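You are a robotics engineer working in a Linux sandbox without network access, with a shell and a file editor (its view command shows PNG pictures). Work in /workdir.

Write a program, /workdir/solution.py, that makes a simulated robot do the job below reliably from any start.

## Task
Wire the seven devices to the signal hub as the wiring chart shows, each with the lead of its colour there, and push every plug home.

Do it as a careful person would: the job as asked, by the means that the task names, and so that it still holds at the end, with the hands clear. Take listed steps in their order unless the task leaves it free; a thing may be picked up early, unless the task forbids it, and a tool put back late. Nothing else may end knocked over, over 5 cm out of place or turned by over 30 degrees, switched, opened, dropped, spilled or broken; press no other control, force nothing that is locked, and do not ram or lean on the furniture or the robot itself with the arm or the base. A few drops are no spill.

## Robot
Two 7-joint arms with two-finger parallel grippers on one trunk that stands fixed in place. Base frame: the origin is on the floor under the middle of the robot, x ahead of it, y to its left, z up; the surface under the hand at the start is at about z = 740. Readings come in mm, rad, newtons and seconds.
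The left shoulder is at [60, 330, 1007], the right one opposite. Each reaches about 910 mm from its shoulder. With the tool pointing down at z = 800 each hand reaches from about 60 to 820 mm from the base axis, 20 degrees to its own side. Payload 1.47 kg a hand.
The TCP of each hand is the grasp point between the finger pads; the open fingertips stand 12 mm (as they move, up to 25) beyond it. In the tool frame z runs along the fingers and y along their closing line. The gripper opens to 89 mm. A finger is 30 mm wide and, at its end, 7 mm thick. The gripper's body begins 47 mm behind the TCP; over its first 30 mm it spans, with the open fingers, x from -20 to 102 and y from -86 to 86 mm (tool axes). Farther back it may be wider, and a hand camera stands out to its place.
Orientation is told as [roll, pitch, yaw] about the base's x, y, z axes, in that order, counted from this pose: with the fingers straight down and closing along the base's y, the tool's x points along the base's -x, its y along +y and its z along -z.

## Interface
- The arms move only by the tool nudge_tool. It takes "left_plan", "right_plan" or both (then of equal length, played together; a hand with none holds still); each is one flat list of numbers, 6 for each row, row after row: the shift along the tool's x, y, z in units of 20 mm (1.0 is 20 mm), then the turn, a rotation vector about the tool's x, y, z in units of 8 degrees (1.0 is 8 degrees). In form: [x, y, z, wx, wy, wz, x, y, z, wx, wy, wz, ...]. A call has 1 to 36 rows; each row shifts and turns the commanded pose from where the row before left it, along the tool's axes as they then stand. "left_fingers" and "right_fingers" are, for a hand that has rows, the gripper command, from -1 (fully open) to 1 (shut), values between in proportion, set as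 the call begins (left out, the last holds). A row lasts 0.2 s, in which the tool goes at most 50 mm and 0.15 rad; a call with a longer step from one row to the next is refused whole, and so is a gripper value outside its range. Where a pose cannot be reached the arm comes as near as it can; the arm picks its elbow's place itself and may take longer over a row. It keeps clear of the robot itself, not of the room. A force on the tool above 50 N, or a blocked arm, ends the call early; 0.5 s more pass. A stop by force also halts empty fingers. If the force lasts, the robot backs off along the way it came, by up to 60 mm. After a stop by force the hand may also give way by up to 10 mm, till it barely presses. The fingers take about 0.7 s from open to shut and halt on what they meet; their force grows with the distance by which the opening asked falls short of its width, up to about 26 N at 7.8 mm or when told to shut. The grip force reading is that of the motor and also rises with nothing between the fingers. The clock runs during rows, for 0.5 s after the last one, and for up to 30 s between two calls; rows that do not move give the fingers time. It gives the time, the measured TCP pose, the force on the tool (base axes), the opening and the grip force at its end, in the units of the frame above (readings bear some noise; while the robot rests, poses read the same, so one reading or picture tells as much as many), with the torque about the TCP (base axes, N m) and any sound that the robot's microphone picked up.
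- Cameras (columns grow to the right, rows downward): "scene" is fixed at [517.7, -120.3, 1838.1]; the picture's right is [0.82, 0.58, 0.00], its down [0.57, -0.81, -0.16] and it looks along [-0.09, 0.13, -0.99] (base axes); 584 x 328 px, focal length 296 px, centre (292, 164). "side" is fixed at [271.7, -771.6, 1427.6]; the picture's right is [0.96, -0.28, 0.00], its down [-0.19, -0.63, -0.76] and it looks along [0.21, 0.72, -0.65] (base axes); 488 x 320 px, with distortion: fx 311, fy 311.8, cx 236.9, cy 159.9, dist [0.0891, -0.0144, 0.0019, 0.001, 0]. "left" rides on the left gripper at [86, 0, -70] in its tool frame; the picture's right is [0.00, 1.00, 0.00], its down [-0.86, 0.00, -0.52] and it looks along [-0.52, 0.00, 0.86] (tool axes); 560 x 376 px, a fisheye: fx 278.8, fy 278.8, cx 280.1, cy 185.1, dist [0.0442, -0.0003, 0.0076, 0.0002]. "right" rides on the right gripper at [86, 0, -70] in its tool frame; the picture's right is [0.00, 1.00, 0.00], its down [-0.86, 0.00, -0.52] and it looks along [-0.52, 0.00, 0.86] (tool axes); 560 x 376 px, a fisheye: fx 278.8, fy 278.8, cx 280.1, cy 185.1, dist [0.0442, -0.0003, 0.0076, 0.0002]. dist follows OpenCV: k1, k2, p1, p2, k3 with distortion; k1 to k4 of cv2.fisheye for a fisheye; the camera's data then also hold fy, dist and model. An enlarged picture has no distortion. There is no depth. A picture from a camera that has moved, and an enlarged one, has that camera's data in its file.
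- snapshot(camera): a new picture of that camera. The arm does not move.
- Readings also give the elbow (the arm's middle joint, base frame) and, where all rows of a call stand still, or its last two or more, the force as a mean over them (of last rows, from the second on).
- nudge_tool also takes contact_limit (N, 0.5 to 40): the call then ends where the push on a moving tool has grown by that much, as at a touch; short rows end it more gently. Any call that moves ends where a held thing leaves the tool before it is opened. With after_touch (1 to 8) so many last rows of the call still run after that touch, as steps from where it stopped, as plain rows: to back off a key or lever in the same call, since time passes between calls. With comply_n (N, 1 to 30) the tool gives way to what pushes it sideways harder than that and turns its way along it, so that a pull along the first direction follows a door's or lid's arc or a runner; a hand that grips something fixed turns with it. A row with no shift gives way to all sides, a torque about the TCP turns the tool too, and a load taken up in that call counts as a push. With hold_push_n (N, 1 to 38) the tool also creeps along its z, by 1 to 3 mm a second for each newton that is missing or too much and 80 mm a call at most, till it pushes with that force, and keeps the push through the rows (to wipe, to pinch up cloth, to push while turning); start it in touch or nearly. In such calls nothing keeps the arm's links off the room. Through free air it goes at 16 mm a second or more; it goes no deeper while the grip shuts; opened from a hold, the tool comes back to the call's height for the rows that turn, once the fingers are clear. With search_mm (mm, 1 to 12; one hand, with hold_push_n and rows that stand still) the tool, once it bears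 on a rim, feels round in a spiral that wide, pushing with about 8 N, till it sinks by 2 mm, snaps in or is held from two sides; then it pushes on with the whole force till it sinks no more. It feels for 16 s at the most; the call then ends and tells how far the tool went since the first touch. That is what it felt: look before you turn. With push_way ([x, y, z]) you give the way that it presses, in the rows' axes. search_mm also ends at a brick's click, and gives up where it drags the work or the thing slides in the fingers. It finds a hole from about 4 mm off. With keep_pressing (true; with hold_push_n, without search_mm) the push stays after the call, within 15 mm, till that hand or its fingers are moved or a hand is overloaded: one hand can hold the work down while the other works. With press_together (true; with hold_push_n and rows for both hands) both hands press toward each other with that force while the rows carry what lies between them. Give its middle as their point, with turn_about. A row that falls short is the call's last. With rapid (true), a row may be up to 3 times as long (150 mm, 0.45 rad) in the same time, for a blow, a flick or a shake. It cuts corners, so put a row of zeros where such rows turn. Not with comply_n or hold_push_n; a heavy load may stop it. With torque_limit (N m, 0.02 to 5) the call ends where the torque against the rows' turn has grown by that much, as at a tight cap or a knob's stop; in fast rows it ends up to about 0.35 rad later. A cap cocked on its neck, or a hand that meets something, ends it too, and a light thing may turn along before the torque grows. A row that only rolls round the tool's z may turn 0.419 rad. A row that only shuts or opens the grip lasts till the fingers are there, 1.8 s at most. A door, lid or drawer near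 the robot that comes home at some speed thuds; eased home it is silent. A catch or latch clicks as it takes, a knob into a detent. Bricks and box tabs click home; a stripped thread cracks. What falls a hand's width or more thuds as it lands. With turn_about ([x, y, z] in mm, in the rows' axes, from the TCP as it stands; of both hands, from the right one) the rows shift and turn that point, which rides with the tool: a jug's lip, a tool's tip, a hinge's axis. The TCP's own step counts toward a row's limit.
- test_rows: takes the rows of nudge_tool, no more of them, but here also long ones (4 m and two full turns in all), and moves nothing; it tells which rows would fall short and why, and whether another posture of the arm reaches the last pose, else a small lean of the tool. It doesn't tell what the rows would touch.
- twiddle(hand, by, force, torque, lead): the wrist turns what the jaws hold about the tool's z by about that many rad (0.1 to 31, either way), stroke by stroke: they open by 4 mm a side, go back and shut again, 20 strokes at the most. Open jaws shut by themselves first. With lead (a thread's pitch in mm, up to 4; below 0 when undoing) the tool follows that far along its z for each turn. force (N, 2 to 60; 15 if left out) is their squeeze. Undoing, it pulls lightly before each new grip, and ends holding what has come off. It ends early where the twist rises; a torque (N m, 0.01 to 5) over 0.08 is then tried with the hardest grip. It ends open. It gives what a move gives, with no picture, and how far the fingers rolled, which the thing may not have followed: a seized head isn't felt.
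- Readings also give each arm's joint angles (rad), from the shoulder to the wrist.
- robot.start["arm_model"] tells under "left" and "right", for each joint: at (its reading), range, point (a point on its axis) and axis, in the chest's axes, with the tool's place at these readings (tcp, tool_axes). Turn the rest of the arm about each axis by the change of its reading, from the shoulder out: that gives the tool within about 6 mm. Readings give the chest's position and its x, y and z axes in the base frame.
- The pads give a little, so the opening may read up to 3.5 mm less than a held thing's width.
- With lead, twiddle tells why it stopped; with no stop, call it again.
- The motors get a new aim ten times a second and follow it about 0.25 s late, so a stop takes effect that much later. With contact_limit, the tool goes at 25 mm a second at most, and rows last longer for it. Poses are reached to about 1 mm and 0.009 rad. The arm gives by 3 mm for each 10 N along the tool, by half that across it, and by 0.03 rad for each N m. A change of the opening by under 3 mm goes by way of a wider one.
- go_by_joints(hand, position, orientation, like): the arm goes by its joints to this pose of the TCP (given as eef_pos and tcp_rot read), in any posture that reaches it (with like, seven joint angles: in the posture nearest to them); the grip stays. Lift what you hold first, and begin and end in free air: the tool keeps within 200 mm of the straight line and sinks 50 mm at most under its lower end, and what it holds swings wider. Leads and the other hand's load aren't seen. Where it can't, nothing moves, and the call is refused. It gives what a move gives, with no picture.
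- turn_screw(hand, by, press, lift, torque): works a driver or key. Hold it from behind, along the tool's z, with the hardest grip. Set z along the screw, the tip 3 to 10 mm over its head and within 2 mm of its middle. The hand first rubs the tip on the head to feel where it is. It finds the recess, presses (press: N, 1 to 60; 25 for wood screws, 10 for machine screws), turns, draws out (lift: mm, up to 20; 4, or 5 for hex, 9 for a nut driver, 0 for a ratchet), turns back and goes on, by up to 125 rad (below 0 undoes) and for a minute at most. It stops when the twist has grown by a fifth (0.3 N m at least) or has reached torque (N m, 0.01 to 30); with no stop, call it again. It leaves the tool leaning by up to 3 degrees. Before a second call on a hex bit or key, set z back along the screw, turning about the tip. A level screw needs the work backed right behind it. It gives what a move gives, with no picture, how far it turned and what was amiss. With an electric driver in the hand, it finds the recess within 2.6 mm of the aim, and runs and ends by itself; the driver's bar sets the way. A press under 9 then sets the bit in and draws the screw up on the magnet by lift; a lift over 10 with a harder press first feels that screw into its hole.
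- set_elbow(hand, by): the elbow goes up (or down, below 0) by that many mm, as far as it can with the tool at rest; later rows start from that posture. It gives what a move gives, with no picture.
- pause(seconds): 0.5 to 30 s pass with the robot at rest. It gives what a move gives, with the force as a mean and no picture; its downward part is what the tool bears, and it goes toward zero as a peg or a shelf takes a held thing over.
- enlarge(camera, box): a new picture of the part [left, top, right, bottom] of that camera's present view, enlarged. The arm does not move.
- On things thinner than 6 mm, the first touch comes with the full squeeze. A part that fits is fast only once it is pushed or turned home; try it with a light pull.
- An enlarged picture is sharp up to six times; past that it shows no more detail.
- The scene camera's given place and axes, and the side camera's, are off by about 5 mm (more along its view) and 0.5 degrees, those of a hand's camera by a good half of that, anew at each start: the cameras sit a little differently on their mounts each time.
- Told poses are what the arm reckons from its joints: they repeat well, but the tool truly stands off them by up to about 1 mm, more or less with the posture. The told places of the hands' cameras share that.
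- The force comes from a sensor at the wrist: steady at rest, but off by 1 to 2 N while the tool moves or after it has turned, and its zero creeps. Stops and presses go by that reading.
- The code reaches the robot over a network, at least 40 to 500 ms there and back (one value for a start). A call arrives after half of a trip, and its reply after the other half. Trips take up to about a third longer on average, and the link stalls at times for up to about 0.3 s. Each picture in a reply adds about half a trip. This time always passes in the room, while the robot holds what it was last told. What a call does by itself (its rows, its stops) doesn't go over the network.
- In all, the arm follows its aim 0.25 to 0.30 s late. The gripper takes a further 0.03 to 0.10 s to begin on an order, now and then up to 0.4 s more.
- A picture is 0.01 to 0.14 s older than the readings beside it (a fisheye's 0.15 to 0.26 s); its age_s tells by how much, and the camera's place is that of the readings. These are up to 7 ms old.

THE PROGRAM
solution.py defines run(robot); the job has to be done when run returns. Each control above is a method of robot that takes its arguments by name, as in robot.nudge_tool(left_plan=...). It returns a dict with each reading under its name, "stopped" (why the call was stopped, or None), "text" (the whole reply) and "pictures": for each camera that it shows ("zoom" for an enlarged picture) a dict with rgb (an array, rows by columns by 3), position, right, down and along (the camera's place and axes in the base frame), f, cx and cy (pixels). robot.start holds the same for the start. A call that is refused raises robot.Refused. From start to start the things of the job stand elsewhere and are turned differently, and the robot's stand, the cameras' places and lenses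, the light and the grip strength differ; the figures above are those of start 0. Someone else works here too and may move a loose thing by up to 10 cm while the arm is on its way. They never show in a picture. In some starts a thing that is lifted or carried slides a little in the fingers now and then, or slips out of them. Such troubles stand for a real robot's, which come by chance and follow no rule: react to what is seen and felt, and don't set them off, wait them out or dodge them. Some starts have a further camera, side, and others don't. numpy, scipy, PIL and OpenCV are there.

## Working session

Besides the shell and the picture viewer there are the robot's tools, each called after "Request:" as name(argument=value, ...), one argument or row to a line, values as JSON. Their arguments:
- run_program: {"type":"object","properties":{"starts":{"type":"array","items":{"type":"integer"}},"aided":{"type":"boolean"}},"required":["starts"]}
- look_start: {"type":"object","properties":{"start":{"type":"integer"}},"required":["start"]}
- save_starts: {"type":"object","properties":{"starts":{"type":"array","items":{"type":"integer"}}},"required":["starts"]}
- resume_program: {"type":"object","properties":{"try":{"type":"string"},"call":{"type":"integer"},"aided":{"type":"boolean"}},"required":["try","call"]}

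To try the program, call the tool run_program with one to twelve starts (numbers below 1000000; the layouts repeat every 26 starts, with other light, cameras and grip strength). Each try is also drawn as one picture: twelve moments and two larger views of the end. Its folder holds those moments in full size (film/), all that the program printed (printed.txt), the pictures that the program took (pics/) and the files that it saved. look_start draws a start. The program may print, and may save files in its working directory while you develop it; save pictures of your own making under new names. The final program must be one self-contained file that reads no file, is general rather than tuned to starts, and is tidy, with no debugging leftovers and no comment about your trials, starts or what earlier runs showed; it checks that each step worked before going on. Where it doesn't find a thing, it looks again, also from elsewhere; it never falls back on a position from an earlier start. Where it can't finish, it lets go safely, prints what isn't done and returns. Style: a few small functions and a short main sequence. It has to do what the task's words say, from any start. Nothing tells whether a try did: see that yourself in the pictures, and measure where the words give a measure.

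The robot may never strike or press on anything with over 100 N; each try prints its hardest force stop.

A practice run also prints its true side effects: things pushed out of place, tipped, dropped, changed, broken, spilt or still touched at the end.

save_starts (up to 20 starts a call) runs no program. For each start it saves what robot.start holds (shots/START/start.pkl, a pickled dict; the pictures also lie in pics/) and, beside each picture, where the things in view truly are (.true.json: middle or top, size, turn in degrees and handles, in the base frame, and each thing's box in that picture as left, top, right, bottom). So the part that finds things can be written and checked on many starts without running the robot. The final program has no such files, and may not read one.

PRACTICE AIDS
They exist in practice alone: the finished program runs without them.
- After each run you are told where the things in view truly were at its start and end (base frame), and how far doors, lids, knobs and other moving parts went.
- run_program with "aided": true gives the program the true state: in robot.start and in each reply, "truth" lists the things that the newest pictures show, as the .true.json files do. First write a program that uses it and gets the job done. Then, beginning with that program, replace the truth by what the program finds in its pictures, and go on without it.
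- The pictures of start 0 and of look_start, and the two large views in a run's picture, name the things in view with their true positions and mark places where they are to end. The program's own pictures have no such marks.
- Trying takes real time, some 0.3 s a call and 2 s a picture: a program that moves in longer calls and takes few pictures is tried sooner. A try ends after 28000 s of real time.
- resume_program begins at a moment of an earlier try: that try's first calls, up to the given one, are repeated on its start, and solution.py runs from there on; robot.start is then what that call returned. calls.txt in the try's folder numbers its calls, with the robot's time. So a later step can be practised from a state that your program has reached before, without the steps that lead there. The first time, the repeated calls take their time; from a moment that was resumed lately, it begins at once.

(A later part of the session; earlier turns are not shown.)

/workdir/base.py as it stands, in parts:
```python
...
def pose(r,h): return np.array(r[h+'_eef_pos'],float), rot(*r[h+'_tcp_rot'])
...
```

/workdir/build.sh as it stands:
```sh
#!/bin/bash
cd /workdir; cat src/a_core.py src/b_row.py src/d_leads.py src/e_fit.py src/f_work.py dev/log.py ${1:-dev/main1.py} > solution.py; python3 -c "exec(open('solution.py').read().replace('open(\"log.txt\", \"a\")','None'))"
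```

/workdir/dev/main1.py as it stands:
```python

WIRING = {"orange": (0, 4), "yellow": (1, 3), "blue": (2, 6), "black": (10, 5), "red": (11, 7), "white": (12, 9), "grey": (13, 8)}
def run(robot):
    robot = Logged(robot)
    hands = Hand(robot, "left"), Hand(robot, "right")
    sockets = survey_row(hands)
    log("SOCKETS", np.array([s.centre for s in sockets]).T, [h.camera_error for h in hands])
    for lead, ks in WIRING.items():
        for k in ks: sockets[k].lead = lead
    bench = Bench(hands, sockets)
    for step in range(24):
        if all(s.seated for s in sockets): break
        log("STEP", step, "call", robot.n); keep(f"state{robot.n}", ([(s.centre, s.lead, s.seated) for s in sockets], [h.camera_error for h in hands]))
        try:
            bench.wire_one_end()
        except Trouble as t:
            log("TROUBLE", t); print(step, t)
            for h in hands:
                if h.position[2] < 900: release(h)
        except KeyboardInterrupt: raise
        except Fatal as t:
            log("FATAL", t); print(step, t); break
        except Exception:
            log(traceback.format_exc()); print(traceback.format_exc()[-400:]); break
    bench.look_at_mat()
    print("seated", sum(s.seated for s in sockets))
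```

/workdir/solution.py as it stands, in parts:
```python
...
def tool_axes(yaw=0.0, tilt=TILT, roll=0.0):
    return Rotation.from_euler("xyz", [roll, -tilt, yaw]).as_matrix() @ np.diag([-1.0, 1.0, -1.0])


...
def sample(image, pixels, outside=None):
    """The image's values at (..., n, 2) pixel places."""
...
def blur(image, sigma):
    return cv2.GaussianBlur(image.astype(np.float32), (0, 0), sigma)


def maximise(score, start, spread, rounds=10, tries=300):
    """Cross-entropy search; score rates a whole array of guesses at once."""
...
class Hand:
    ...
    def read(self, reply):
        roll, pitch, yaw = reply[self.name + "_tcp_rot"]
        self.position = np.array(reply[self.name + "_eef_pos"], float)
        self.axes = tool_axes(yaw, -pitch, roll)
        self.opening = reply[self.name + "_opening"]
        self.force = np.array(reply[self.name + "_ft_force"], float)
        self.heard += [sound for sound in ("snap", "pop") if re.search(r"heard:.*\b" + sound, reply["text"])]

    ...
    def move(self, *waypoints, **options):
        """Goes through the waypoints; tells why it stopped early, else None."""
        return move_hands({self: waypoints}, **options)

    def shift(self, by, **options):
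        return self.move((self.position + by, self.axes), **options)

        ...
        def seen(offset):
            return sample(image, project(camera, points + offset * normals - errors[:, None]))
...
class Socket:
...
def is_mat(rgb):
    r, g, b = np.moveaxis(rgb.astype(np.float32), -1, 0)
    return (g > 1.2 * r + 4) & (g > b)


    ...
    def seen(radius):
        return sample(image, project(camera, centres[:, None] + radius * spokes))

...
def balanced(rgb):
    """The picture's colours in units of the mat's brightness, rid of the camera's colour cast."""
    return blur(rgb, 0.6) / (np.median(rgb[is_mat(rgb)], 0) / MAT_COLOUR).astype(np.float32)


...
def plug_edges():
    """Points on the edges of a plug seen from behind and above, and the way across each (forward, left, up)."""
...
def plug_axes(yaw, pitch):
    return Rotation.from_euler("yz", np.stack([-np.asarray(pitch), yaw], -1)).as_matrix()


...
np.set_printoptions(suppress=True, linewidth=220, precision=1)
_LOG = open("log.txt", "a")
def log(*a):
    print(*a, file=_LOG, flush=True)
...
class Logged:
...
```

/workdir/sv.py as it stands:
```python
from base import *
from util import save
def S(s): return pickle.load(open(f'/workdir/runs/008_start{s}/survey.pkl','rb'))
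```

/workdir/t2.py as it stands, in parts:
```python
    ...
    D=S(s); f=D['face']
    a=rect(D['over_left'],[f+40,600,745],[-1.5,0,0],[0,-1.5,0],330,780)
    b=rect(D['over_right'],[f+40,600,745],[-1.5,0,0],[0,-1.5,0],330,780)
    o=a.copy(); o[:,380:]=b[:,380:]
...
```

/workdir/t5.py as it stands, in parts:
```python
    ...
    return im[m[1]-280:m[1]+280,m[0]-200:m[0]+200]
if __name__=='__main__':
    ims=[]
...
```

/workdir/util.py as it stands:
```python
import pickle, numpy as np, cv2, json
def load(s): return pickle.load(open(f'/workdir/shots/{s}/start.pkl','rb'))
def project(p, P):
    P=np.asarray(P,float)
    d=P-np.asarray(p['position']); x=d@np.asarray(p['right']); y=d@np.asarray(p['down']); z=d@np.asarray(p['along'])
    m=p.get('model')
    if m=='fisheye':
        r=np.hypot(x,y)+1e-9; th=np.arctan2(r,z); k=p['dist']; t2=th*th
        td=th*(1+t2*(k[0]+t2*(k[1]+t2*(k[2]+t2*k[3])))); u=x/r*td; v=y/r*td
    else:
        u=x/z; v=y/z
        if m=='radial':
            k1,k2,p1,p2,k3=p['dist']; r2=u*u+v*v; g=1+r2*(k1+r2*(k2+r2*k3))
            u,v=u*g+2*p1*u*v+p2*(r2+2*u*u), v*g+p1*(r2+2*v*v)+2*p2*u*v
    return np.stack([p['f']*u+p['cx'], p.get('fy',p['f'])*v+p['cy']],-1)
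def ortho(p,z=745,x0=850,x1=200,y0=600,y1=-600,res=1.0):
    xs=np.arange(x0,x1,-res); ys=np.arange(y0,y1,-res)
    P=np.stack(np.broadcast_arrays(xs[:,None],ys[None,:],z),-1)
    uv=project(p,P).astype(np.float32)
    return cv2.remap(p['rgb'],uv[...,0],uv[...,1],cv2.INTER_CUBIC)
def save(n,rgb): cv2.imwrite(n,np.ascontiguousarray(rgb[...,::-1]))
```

View /workdir/view/a.png

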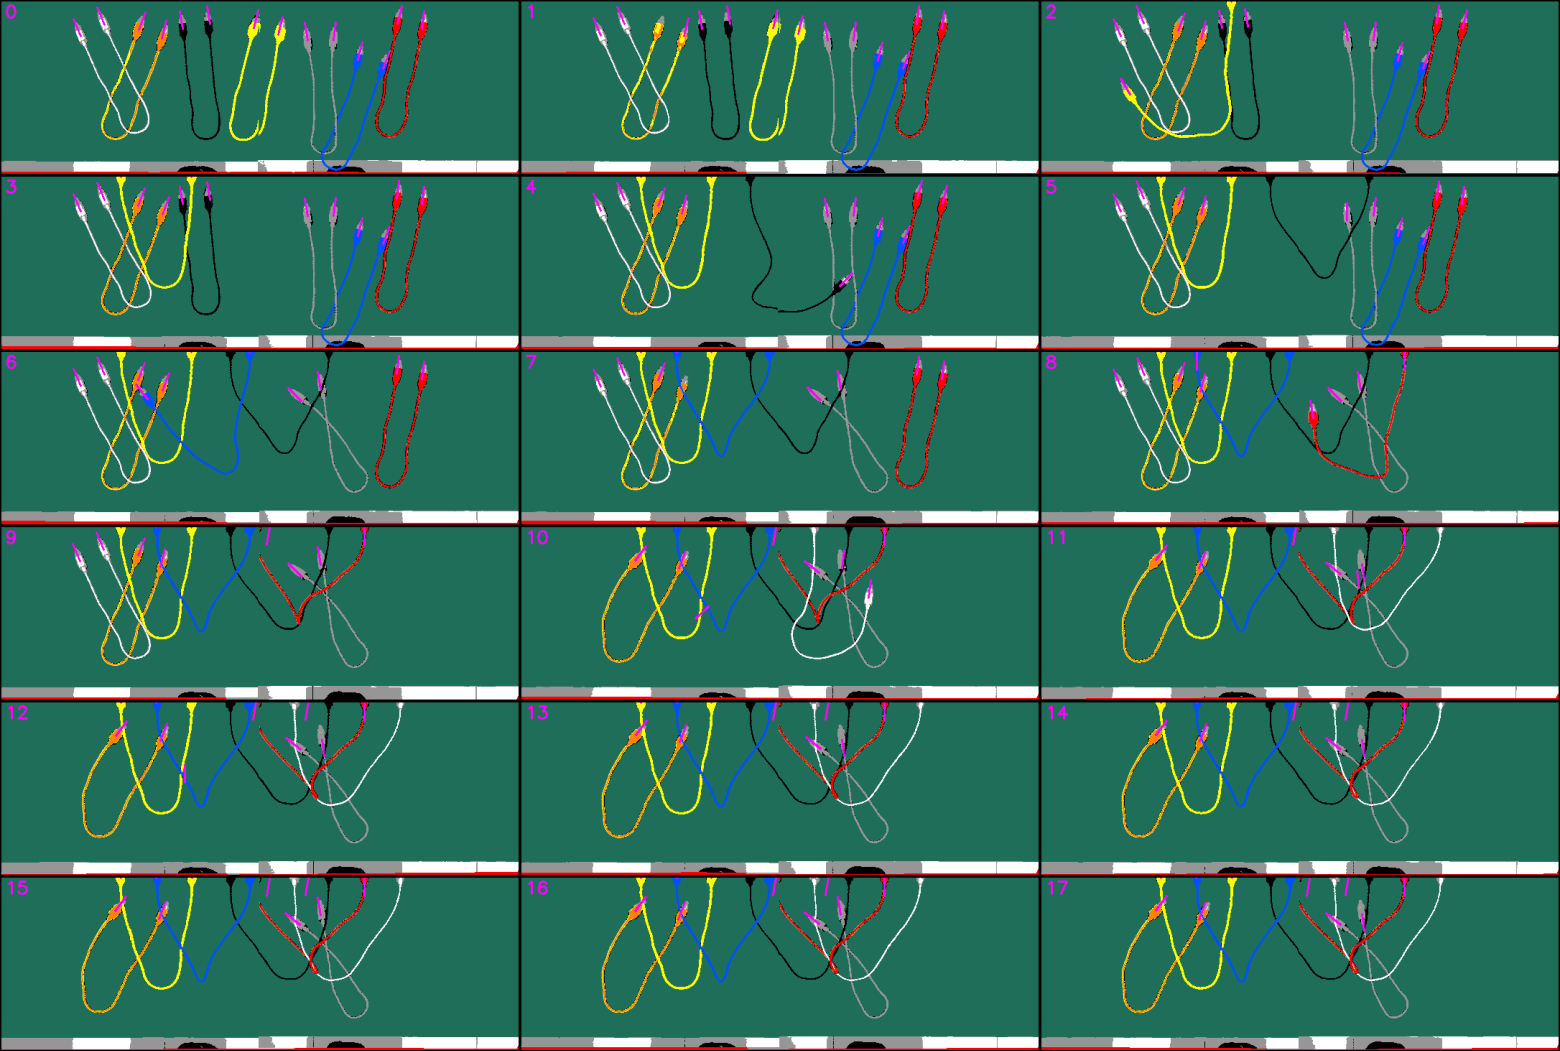

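```bash
cd /workdir; cat > fits.py <<'E'
import sys,glob,re
exec(open('solution.py').read().replace('open("log.txt", "a")','None'))
from util import save
def draw(c,pose,name,k=1.0,w=260,h=360):
    im=c['rgb'].copy(); pts,_=plug_edges()
    uv=project(c,pose[:3]+pts@plug_axes(pose[3],pose[4]).T)
    im=cv2.resize(im,None,fx=k,fy=k,interpolation=cv2.INTER_CUBIC)
    for u in uv: cv2.circle(im,tuple(((u+.5)*k).astype(int).tolist()),1,(255,0,255),-1)
    m=((uv.mean(0)+.5)*k).astype(int); m=np.clip(m,[w//2,h//2],[im.shape[1]-w//2,im.shape[0]-h//2])
    im=im[m[1]-h//2:m[1]+h//2,m[0]-w//2:m[0]+w//2].copy(); cv2.putText(im,name,(3,14),0,0.5,(255,255,255),1); return im
def sheet(ims,cols=6):
    while len(ims)%cols: ims.append(ims[0]*0)
    save('view/a.png',np.vstack([np.hstack(ims[i:i+cols]) for i in range(0,len(ims),cols)]))
if __name__=='__main__':
    ims=[]
    for a in sys.argv[1:]:
        for f in sorted(glob.glob('runs/'+a+'.pkl'),key=lambda f:int(re.findall(r'\d+',f)[-1])):
            d=pickle.load(open(f,'rb')); ims.append(draw(d[0],d[1],f[5:-4].replace('start','')))
    sheet(ims)
E
python3 fits.py '013_start4/hover*' '013_start4/aim*' '013_start2/hover1[0-3]*' '013_start2/aim1[23]*' '013_start2/hover2[3-9]*' '013_start2/aim9*' '013_start2/hover8[0-9]' '013_start2/aim2[0-9][0-9]'; sed -n '/STEP 1 /,/STEP 2/p' runs/013_start4/log.txt | cut -c1-190 | tail -22
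```

```text
   #39 enlarge {'camera': 'left', 'box': [190, 79, 372, 261]}
hover Plug(lead='orange', centre=array([519.3, 300.2, 747.5]), yaw=np.float64(0.6544984694978736), score=np.float32(1.5740526)) Plug(lead='orange', centre=array([523.8, 301.7, 747.5]), yaw=n
   #40 t65 l rows3 {} at [514.4, 295.0, 795.0] [0.002, -0.173, 0.572] F[-0.1, 0.4, 0.1] op26.0  
   #41 t67 l rows9 {'contact_limit': 4} at [515.1, 293.6, 769.0] [0.002, -0.173, 0.571] F[0.0, 0.2, 0.2] op26.0  
   #42 t69 l rows2 {'left_fingers': 1.0} at [514.9, 293.5, 768.8] [0.002, -0.171, 0.571] F[-0.3, 0.3, 0.2] op18.0  
   #43 t70 l rows2 {'left_fingers': 0.42} at [514.9, 293.5, 768.8] [0.002, -0.171, 0.571] F[-0.2, 0.2, 0.2] op25.7  
   #44 t71 l rows1 {} at [514.6, 293.5, 774.8] [0.002, -0.173, 0.572] F[0.2, 0.2, -0.3] op25.7  
   #45 t72 l rows2 {'left_fingers': 1.0} at [514.6, 293.5, 774.8] [0.002, -0.173, 0.571] F[0.0, -0.1, 0.1] op17.7  
   #46 t74 l rows6 {} at [514.7, 293.4, 900.1] [0.002, -0.166, 0.571] F[0.2, 0.3, 0.1] op17.7  
   #47 t76 l rows5 {} at [537.8, 327.9, 894.8] [0.002, -0.174, 0.002] F[-0.1, -0.3, -0.5] op17.7  
   #48 t79 l rows7 {} at [566.7, 327.5, 791.9] [0.0, -0.169, -0.007] F[-0.1, -0.2, -0.3] op17.7  
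   #49 enlarge {'camera': 'left', 'box': [196, 184, 365, 353]}
aim [-4.3  0.  -1.5] [ 0.4 -3.4] 0.74 ring [-0.7 -1.6] 1.92
   #50 t81 l rows5 {} at [593.9, 327.1, 793.7] [0.0, -0.223, 0.0] F[-4.0, -0.2, 0.2] op17.7  
   #51 t83 l rows14 {'contact_limit': 16} at [596.0, 327.9, 789.6] [0.0, -0.204, -0.005] F[-0.4, -0.2, -0.1] op0.0 stopped in row 6 (left hand): the force on the tool changed by as much as w
PUSH orange 0 [-14.2   1.1  -5.1] []
   #52 t85 l rows3 {} at [580.6, 327.1, 790.1] [0.0, -0.204, -0.005] F[-0.5, 0.3, -0.4] op0.0  
   #53 t86 l rows3 {} at [569.6, 327.2, 791.0] [0.002, -0.229, -0.005] F[-0.4, -0.3, -0.4] op0.0  
TROUBLE the left hand does not hold a plug
   #54 t88 l rows2 {'left_fingers': 0.42} at [569.7, 327.2, 791.0] [0.0, -0.229, -0.005] F[-0.2, -0.1, -0.2] op26.0  
   #55 t89 l rows4 {} at [555.5, 326.6, 881.9] [0.0, -0.229, -0.005] F[-0.1, 0.0, -0.4] op26.0  
STEP 2 call 55
```

View /workdir/view/a.png

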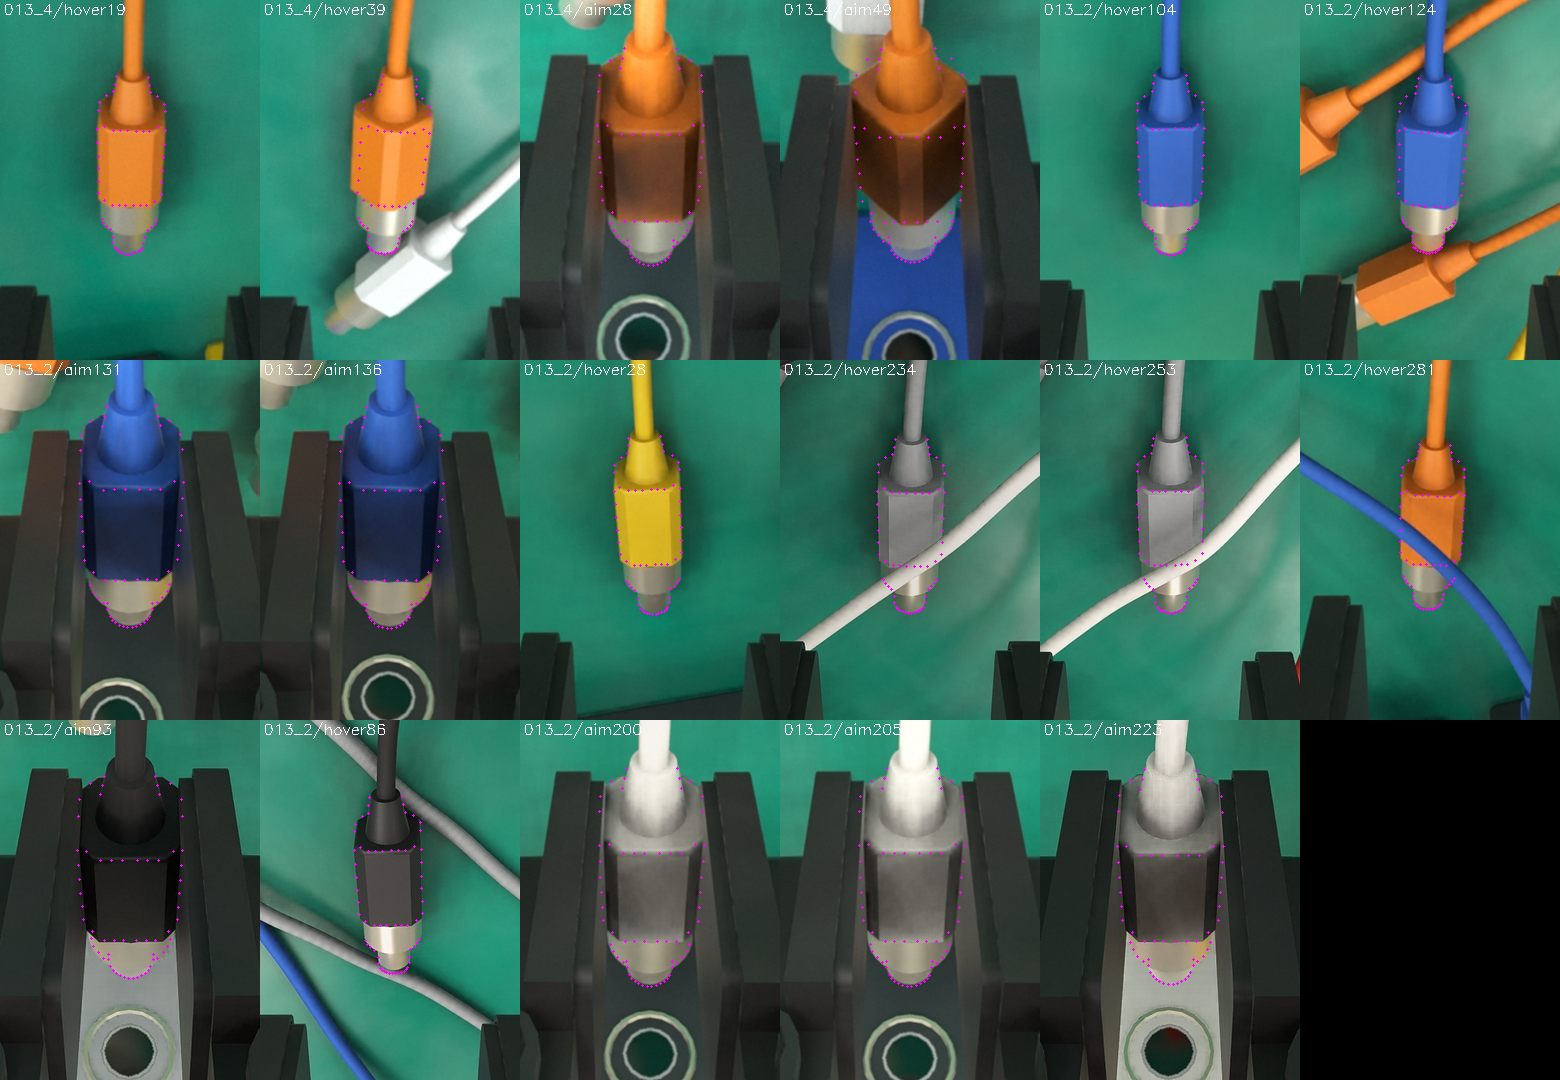

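```bash
cd /workdir; cat > pics.py <<'E'
import glob,json,cv2,numpy as np
def loadpic(f):
    c=json.load(open(f[:-4]+'.json')); c={k:np.array(v) if isinstance(v,list) else v for k,v in c.items()}; c['rgb']=cv2.imread(f)[...,::-1].copy(); return c
def zooms(run): return sorted(glob.glob(f'/workdir/runs/{run}/pics/*zoom.png'),key=lambda f:int(f.split('/')[-1].split('_')[0]))
E
cat > t8.py <<'E'
exec(open('solution.py').read().replace('open("log.txt", "a")','None'))
from pics import *
from sv import S
np.set_printoptions(precision=2)
P=[loadpic(f) for f in zooms('013_start2')[8:13]+zooms('013_start4')[8:13]]+[S(s)['over_left'] for s in (0,5,7,8)]+[S(s)['over_right'] for s in (0,5,8)]
for c in P:
    rgb=c['rgb']; m=np.median(rgb[is_mat(rgb)],0); out=[]
    for col in (balanced(rgb),blur(rgb,0.6)/np.float32(m[1])):
        h,s,v=np.moveaxis(cv2.cvtColor(col,cv2.COLOR_RGB2HSV),-1,0)
        k=(s>0.55)&(v>0.9)&(h>13)&(h<70); k[400:]=0
        out.append((np.histogram(h[k],np.arange(18,63,3))[0]/30).astype(int))
    print(m/m[1],*out)
print(np.arange(18,63,3))
E
python3 t8.py; cat > dev/e4.py <<'E'

def run(robot):
    robot = Logged(robot)
    L, R = hands = Hand(robot, "left"), Hand(robot, "right")
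    h = L
    off = np.array([-1.3, 0, 22.6])
    axes = tool_axes()
    socket = np.array([630.5, 327.0, 773.3])
    def at(gap, dy=0, dz=0):
        return socket + np.array([-31 - gap, dy, dz]) - axes @ off, axes
    for dy, dz in [(0, 0), (0, -3.5), (3, 3), (0, 5)]:
        h.move(at(4, dy, dz), rest=2)
        p0 = h.position.copy(); t = time.time()
        stop = h.move(rest=2, hold_push_n=16, search_mm=5, push_way=(h.axes.T @ X).tolist())
        log("TRY", dy, dz, "depth", h.position - at(0)[0], h.force, stop, time.time() - t)
        h.shift(-(h.position[0] - p0[0] + 6) * X, step=5)
E
./build.sh dev/e4.py
```

```text
[0.35 1.   0.82] [ 0  0  0  0 10 15  2  0  0  0  0  1 43 24] [ 0  0  0 17 10  3  0  0  0  0 43 31  9  5]
[0.38 1.   0.83] [ 0  0  0  0  0  7 39 20  0  0  0  0  0  0] [ 0  0  2 48 31 10  0  0  0  0  0  0  0  0]
[0.36 1.   0.82] [0 0 0 0 0 0 0 0 0 0 0 0 0 0] [0 0 0 0 0 0 0 0 0 0 0 0 0 0]
[0.36 1.   0.82] [ 0  0  0  0  0  0  0  0  0  0  0  0  4 37] [ 0  0  0  0  0  0  0  0  0  0 46 27 11  6]
[0.25 1.   0.78] [  0   0   0   1   3 535 202  17   7   3   1   0   0   0] [  0   0   0   0   0   0   0   0   0 111 559  22   9   5]
[0.32 1.   0.85] [ 0  0  0 24 19  5  0  0  0  0  0 67 53 16] [ 0  0  1 34 11  2  0  0  0  0  6 93 30  9]
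[0.34 1.   0.86] [ 0  0  0  0 65 32 10  0  0  0  0  0  0  0] [ 0  0  1 82 26  5  0  0  0  0  0  0  0  0]
[0.34 1.   0.82] [0 0 0 0 0 0 0 0 0 0 0 0 0 0] [0 0 0 0 0 0 0 0 0 0 0 0 0 0]
[0.34 1.   0.83] [ 0  0  0  1  0  0  0  0  0  0  0  0 43 60] [ 0  0  1  0  0  0  0  0  0  0 11 92 24 10]
[0.27 1.   0.82] [ 42 712  20   4   0   0   0   0   0   0   0   0   0   0] [  0   0 130 586  15   3   0   0   0   0   0   0   0   0]
[0.32 1.   0.8 ] [ 0 13 40 12  5  2  0  0  1 26 29  7  2  0] [ 0 15 39 12  5  3  0  0  6 31 24  6  2  0]
[0.35 1.   0.78] [ 0  0 13 39 10  1  0  0  0  0 16 25 13  3] [ 0  4 43 18  6  1  0  0  3 33 24  7  2  0]
[0.33 1.   0.79] [ 0  0  1 12 15  9  3  0  0  2  9  9  9  6] [ 0  0  1 12 16  9  4  1  0  5  7  9 12  5]
[0.32 1.   0.86] [ 0  0  4 21 17  9  2  0  0  0 14 18 11  1] [ 0  0  3 19 17  9  1  0  0  0 10 12 18  2]
[0.31 1.   0.82] [ 0  3 27 17  1  1  5  3 19 37  9  3  1  0] [ 0  1 10 22 15  1  3  2  4 22 31  8  3  0]
[0.37 1.   0.75] [ 0  0  5 15 24 11  0  1  3  0  9 11 17 10] [ 0 12 32 19  1  3  3  7 24 25  8  4  2  1]
[0.35 1.   0.82] [ 0  0  2 16 25 14  0  1  4  0 17 24 32 11] [ 0  5 20 33  6  1  6  1 14 36 40  9  4  1]
[18 21 24 27 30 33 36 39 42 45 48 51 54 57 60]
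```

Request:
resume_program(
  try="010_start4",
  call=22,
)

```text
start 4: the program ran to its end; ended at 73 s after 12 calls; force stops 0; side effects: ww white b is still touched; picture: runs/014_start4/film.png
truly, at the start (base frame, mm): white lead middle [417.0, 356.0, 743.0]; white plug middle [555.0, 376.0, 747.0], turned -93.0 degrees; white plug middle [553.0, 322.0, 747.0], turned -93.0 degrees; orange lead middle [412.0, 241.0, 743.0]; orange plug middle [551.0, 228.0, 747.0], turned -107.0 degrees; orange plug middle [536.0, 176.0, 747.0], turned -107.0 degrees; black lead middle [421.0, 149.0, 743.0]; black plug middle [559.0, 130.0, 747.0], turned -109.0 degrees; black plug middle [542.0, 79.0, 747.0], turned -109.0 degrees; yellow lead middle [385.0, 38.0, 743.0]; yellow plug middle [524.0, 31.0, 747.0], turned -104.0 degrees; yellow plug middle [512.0, -21.0, 747.0], turned -104.0 degrees; grey lead middle [442.0, -106.0, 743.0]; grey plug middle [581.0, -89.0, 747.0], turned -94.0 degrees; grey plug middle [577.0, -142.0, 747.0], turned -94.0 degrees; blue lead middle [358.0, -235.0, 743.0]
truly, at the end (base frame, mm): white lead middle [457.0, 335.0, 749.0]; white plug middle [591.0, 377.0, 748.0], turned -90.0 degrees; white plug middle [593.0, 327.0, 775.0], turned -90.0 degrees; orange lead middle [412.0, 241.0, 743.0]; orange plug middle [551.0, 228.0, 747.0], turned -107.0 degrees; orange plug middle [536.0, 176.0, 747.0], turned -107.0 degrees; black lead middle [421.0, 149.0, 743.0]; black plug middle [559.0, 130.0, 747.0], turned -109.0 degrees; black plug middle [542.0, 79.0, 747.0], turned -109.0 degrees; yellow lead middle [385.0, 38.0, 743.0]; yellow plug middle [524.0, 31.0, 747.0], turned -104.0 degrees; yellow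 plug middle [512.0, -21.0, 747.0], turned -104.0 degrees; grey lead middle [442.0, -106.0, 743.0]; grey plug middle [581.0, -89.0, 747.0], turned -94.0 degrees; grey plug middle [577.0, -142.0, 747.0], turned -94.0 degrees; blue lead middle [358.0, -235.0, 743.0]
```

```bash
cd /workdir; sed -E "s/'push_way': \[[^]]*\]//" runs/014_start4/log.txt | cut -c1-420
```

```text
   #1 t30 l rows3 {} at [590.5, 327.3, 795.7] [-0.007, -0.171, 0.009] F[-0.2, 0.1, -0.6] op14.8  
   #2 t38 l rows2 {'hold_push_n': 16, 'search_mm': 5, } at [604.5, 326.3, 797.1] [0.023, -0.131, 0.002] F[-0.6, -0.2, -0.5] op14.8 stopped in row 2 (left hand): it sank and bears again, or is held from two sides; the commanded pose is now the measured one ['the left tool went since the first touch: [6.8, -0.6, 1.0]', 'heard: snap', 'stopped in row 2 (left hand): it sank and bears again, or is held from two sides; the
TRY 0 0 depth [10.1 -0.7  1.7] [-0.6 -0.2 -0.5] stopped in row 2 (left hand): it sank and bears again, or is held from two sides; the commanded pose is now the measured one 18.240741968154907
   #3 t40 l rows4 {} at [584.9, 326.3, 796.9] [0.023, -0.131, 0.002] F[0.2, 0.2, -0.4] op14.8  ['heard: pop']
   #4 t41 l rows3 {} at [590.6, 326.5, 792.0] [0.003, -0.169, -0.004] F[-0.2, 0.1, -0.5] op14.8  
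   #5 t50 l rows2 {'hold_push_n': 16, 'search_mm': 5, } at [605.0, 326.5, 797.4] [0.011, -0.116, 0.002] F[-0.8, 0.4, -0.4] op14.8 stopped in row 2 (left hand): it sank and bears again, or is held from two sides; the commanded pose is now the measured one ['the left tool went since the first touch: [10.8, -0.2, 6.3]', 'heard: snap', 'stopped in row 2 (left hand): it sank and bears again, or is held from two sides; the
TRY 0 -3.5 depth [10.6 -0.5  2. ] [-0.8  0.4 -0.4] stopped in row 2 (left hand): it sank and bears again, or is held from two sides; the commanded pose is now the measured one 23.09340739250183
   #6 t52 l rows5 {} at [584.3, 325.9, 797.5] [0.011, -0.116, 0.002] F[-0.3, 0.0, -0.2] op14.8  ['heard: pop']
   #7 t53 l rows3 {} at [590.9, 330.8, 798.2] [0.0, -0.17, 0.003] F[0.0, 0.3, -0.3] op14.8  
   #8 t60 l rows2 {'hold_push_n': 16, 'search_mm': 5, } at [604.6, 327.2, 797.4] [-0.005, -0.132, -0.007] F[-1.7, 0.1, -0.3] op14.8 stopped in row 2 (left hand): it sank and bears again, or is held from two sides; the commanded pose is now the measured one ['the left tool went since the first touch: [10.4, -2.8, -0.2]', 'heard: snap', 'stopped in row 2 (left hand): it sank and bears again, or is held from two sides; 
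TRY 3 3 depth [10.2  0.2  2. ] [-1.7  0.1 -0.3] stopped in row 2 (left hand): it sank and bears again, or is held from two sides; the commanded pose is now the measured one 16.159492015838623
   #9 t62 l rows4 {} at [585.8, 327.2, 797.3] [-0.002, -0.127, -0.009] F[0.2, 0.1, -0.3] op14.8  ['heard: pop']
   #10 t63 l rows3 {} at [589.8, 326.8, 800.5] [0.0, -0.167, 0.0] F[-0.2, 0.5, -0.2] op14.8  
   #11 t72 l rows2 {'hold_push_n': 16, 'search_mm': 5, } at [604.8, 327.2, 797.4] [-0.014, -0.129, -0.002] F[-1.0, 0.6, -0.7] op14.8 stopped in row 2 (left hand): it sank and bears again, or is held from two sides; the commanded pose is now the measured one ['the left tool went since the first touch: [10.4, 0.9, -2.5]', 'heard: snap', 'stopped in row 2 (left hand): it sank and bears again, or is held from two sides; 
TRY 0 5 depth [10.4  0.2  2. ] [-1.   0.6 -0.7] stopped in row 2 (left hand): it sank and bears again, or is held from two sides; the commanded pose is now the measured one 20.765806913375854
   #12 t73 l rows5 {} at [583.8, 327.2, 797.2] [-0.012, -0.129, -0.002] F[0.0, 0.1, -0.1] op14.8  ['heard: pop']
```

```bash
cd /workdir; sed -n '/STEP 11 /,/STEP 13/p' runs/013_start2/log.txt | grep -v enlarge | cut -c1-330 | tail -16; cat > t9.py <<'E'
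exec(open('solution.py').read().replace('open("log.txt", "a")','None'))
import glob
from scipy.optimize import minimize
np.set_printoptions(precision=2)
data=[]
for f in glob.glob('runs/013_start*/hover*.pkl')+glob.glob('runs/013_start*/aim*.pkl'):
    d=pickle.load(open(f,'rb'))
    if any(k in f for k in ('hover39','aim49','hover23','hover25','hover281')): continue
    data.append((f,d[0],d[1].copy(),np.log(blur(d[0]['rgb'],1.0)+15)))
def edges(q):
    w,fl,rear,front,ca,cr,pa,pr,b0,b1=q; E=[]
    for s in (-1,1):
        E+=[(a,w*s,fl,0,s,0) for a in np.linspace(-9,10,6)]
        E+=[(a,(b0+(a+21)*(b1-b0)/10)*s,0,0,s,0) for a in np.linspace(-20,-17,3)]
        E+=[(a,pr*s,1,0,s,0) for a in (28,30)]
        E+=[(a,y*s,z,0,0,1) for a in (rear,front) for y,z in ((1,w),(2.5,w),(4,w),((w+fl)/2,(w+fl)/2))]
        E+=[(rear,y*s,z,0,s*ny,nz) for y,z,ny,nz in ((w,0,1,0),(w,-3,1,0),((w+fl)/2,-(w+fl)/2,.7,-.7))]
        for a,r,T in ((ca,cr,(0.7,0.9,1.1,1.3)),(pa,pr,(0.1,0.3,0.5,0.7,0.9,1.1))):
            E+=[(a,s*r*np.sin(t),r*np.cos(t),0,s*np.sin(t),np.cos(t)) for t in T]
    return np.hsplit(np.array(E,float),2)
def sc(pic,im,poses,pts,nm):
    ax=plug_axes(poses[:,3],poses[:,4]); seen=lambda o: sample(im,project(pic,poses[:,None,:3]+(pts+o*nm)@ax.swapaxes(1,2)))
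    return np.mean([np.tanh(3*np.linalg.norm(seen(w)-seen(-w),axis=-1)).mean(1) for w in (0.15,0.35)],0)
q=np.array([7.5,4.8,-11,11,21,7,31,4,3.4,4.8])
for it in range(6):
    pts,nm=edges(q)
    for f,pic,pose,im in data:
        sp=np.array([.7,.3,1e-3,.015,1e-4]) if 'hover' in f else np.array([1,.2,.6,.004,.015])
        if 'hover' in f: pose[2]=747.5; pose[4]=0
        pose[:],_=maximise(lambda g: sc(pic,im,g,pts,nm),pose,sp,rounds=6,tries=200)
    def tot(q):
        pts,nm=edges(q); return -np.mean([sc(pic,im,pose[None],pts,nm)[0] for f,pic,pose,im in data])
    for k in [0,1,2,4,5,6,7,8,9]:
        c=q[k]+np.linspace(-.6,.6,13); q[k]=c[np.argmin([tot(np.r_[q[:k],v,q[k+1:]]) for v in c])]
    print(q,tot(q))
for f,pic,pose,im in data:
    if 'aim' in f: d=pickle.load(open(f,'rb')); print(f[5:],pose[:3]-d[2],np.degrees(pose[3:]))
E
python3 t9.py
```

```text
   #235 t392 r rows3 {} at [621.2, -15.4, 795.1] [-0.005, -0.166, 0.906] F[0.2, -0.2, -0.1] op26.0  
   #236 t394 r rows9 {'contact_limit': 4} at [622.1, -15.9, 780.8] [-0.001, -0.173, 0.904] F[0.1, -0.1, 1.6] op26.0 stopped in row 8 (right hand): the force on the tool changed by as much as was asked; the commanded pose now lies on the row's line, as far along as the tool got ["stopped in row 8 (right hand): the force on the to
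TROUBLE the fingers find no room beside the grey plug
   #237 t395 r rows2 {'right_fingers': 0.42} at [622.0, -15.7, 780.9] [-0.001, -0.173, 0.904] F[0.0, 0.2, 1.3] op26.0  
   #238 t396 r rows4 {} at [606.9, -15.6, 870.6] [-0.001, -0.173, 0.904] F[0.0, -0.1, 0.1] op26.0  
STEP 12 call 238
   #239 t398 l rows8 {'left_fingers': 0.42, 'right_fingers': 0.42} at [533.3, 306.5, 1069.9] [-0.002, 0.0, 0.002] F[-0.1, -0.2, -0.4] op26.0  
   #239 t398 r rows8 {'left_fingers': 0.42, 'right_fingers': 0.42} at [534.1, -163.7, 1069.9] [0.002, -0.002, 0.007] F[0.1, -0.1, -0.3] op26.0  
PLUGS [('ora', [652.0, 373.0], -38, 1.51), ('gre', [645.0, -58.0], -172, 1.25), ('gre', [624.0, -13.0], 53, 1.24), ('red', [721.0, -146.0], -180, 1.13), ('ora', [642.0, 280.0], -22, 1.11), ('yel', [592.0, 229.0], -180, 1.02), ('blu', [721.0, 289.0], 7, 1.0), ('whi', [721.0, -29.0], 172, 1.0), ('yel', [721.0, 362.0], 0, 0.99), ('
CHOICES [(2.43, 'left', 'orange', 373)]
   #244 t402 l rows10 {} at [630.1, 380.0, 857.9] [-0.002, -0.155, -0.55] F[0.0, 0.2, -0.2] op26.0  ['left hand out of reach, approached as far as the arm can: row 6 (row 6: joint 7 at its end (1 is at the shoulder); short by 16.0 mm and 0.035 rad)']
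   #244 t402 r rows10 {} at [432.3, -378.8, 1092.9] [0.0, 0.002, 0.0] F[0.0, -0.1, 0.1] op26.0  ['left hand out of reach, approached as far as the arm can: row 6 (row 6: joint 7 at its end (1 is at the shoulder); short by 16.0 mm and 0.035 rad)']
TROUBLE the left hand did not arrive (out of reach)
   #245 t403 l rows2 {'left_fingers': 0.42} at [630.0, 380.2, 858.4] [-0.002, -0.155, -0.55] F[0.3, -0.1, -0.1] op26.0  
   #246 t405 l rows4 {} at [614.3, 380.7, 948.9] [0.0, -0.155, -0.55] F[0.0, 0.3, -0.4] op26.0  
STEP 13 call 246
[  7.4   4.9 -11.   11.   21.6   7.1  30.5   4.    3.5   5. ] -0.7670458
[  7.4   4.9 -11.1  11.   21.5   7.1  30.3   4.    3.5   5.2] -0.7839855
[  7.4   4.9 -11.2  11.   21.4   7.1  30.2   4.    3.5   5.2] -0.79079384
[  7.4   4.9 -11.2  11.   21.3   7.2  30.1   4.    3.5   5.3] -0.79380417
[  7.4   4.9 -11.3  11.   21.1   7.2  30.1   4.    3.5   5.3] -0.7951546
[  7.4   4.9 -11.3  11.   21.    7.2  30.    4.1   3.5   5.3] -0.79726166
013_start4/aim28.pkl [ 4.48 -0.31 -4.09] [0.6  0.75]
013_start2/aim37.pkl [ 5.44  1.21 -4.67] [-0.02  0.73]
013_start2/aim75.pkl [ 4.04  1.01 -2.6 ] [-0.25  0.93]
013_start2/aim200.pkl [ 2.54  1.13 -2.91] [-0.17 -0.01]
013_start2/aim136.pkl [ 2.4   1.11 -6.39] [-0.03  1.63]
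013_start2/aim161.pkl [ 4.51  0.47 -3.25] [-0.17  1.23]
013_start2/aim113.pkl [ 3.77  1.16 -2.5 ] [-0.22  0.91]
013_start2/aim131.pkl [ 1.98  1.25 -6.2 ] [0.25 1.  ]
013_start2/aim179.pkl [ 4.33  0.98 -4.12] [-0.12  0.68]
013_start2/aim55.pkl [ 3.5   1.1  -3.48] [-0.33  1.31]
013_start2/aim93.pkl [ 4.67  0.29 -2.83] [-0.38 -1.51]
013_start2/aim141.pkl [ 3.    1.19 -6.76] [0.04 1.31]
013_start2/aim223.pkl [ 3.72  0.41 -3.05] [-0.28  0.67]
013_start2/aim205.pkl [ 2.62  1.08 -2.81] [-0.11  0.82]
```

```bash
cd /workdir; cat > t10.py <<'E'
from sv import *
ims=[cv2.resize(S(s)['chart_left']['rgb'][::-1,::-1],(390,390),interpolation=cv2.INTER_AREA) for s in range(12)]
save('view/a.png',np.vstack([np.hstack(ims[i:i+4]) for i in (0,4,8)]))
print([ (S(s)['face'],S(s)['chart_left']['position'].round().tolist()) for s in range(12)])
E
python3 t10.py; grep -h -i -o '"name": "[^"]*chart[^}]*}' shots/*/pics/*.true.json | head -3
```

```text
[(638, [371.0, 50.0, 970.0]), (687, [421.0, 49.0, 969.0]), (732, [464.0, 51.0, 968.0]), (629, [362.0, 50.0, 972.0]), (631, [364.0, 49.0, 970.0]), (635, [368.0, 52.0, 970.0]), (635, [367.0, 51.0, 970.0]), (583, [316.0, 49.0, 969.0]), (690, [424.0, 52.0, 969.0]), (631, [364.0, 50.0, 970.0]), (688, [422.0, 49.0, 970.0]), (735, [467.0, 50.0, 970.0])]
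```

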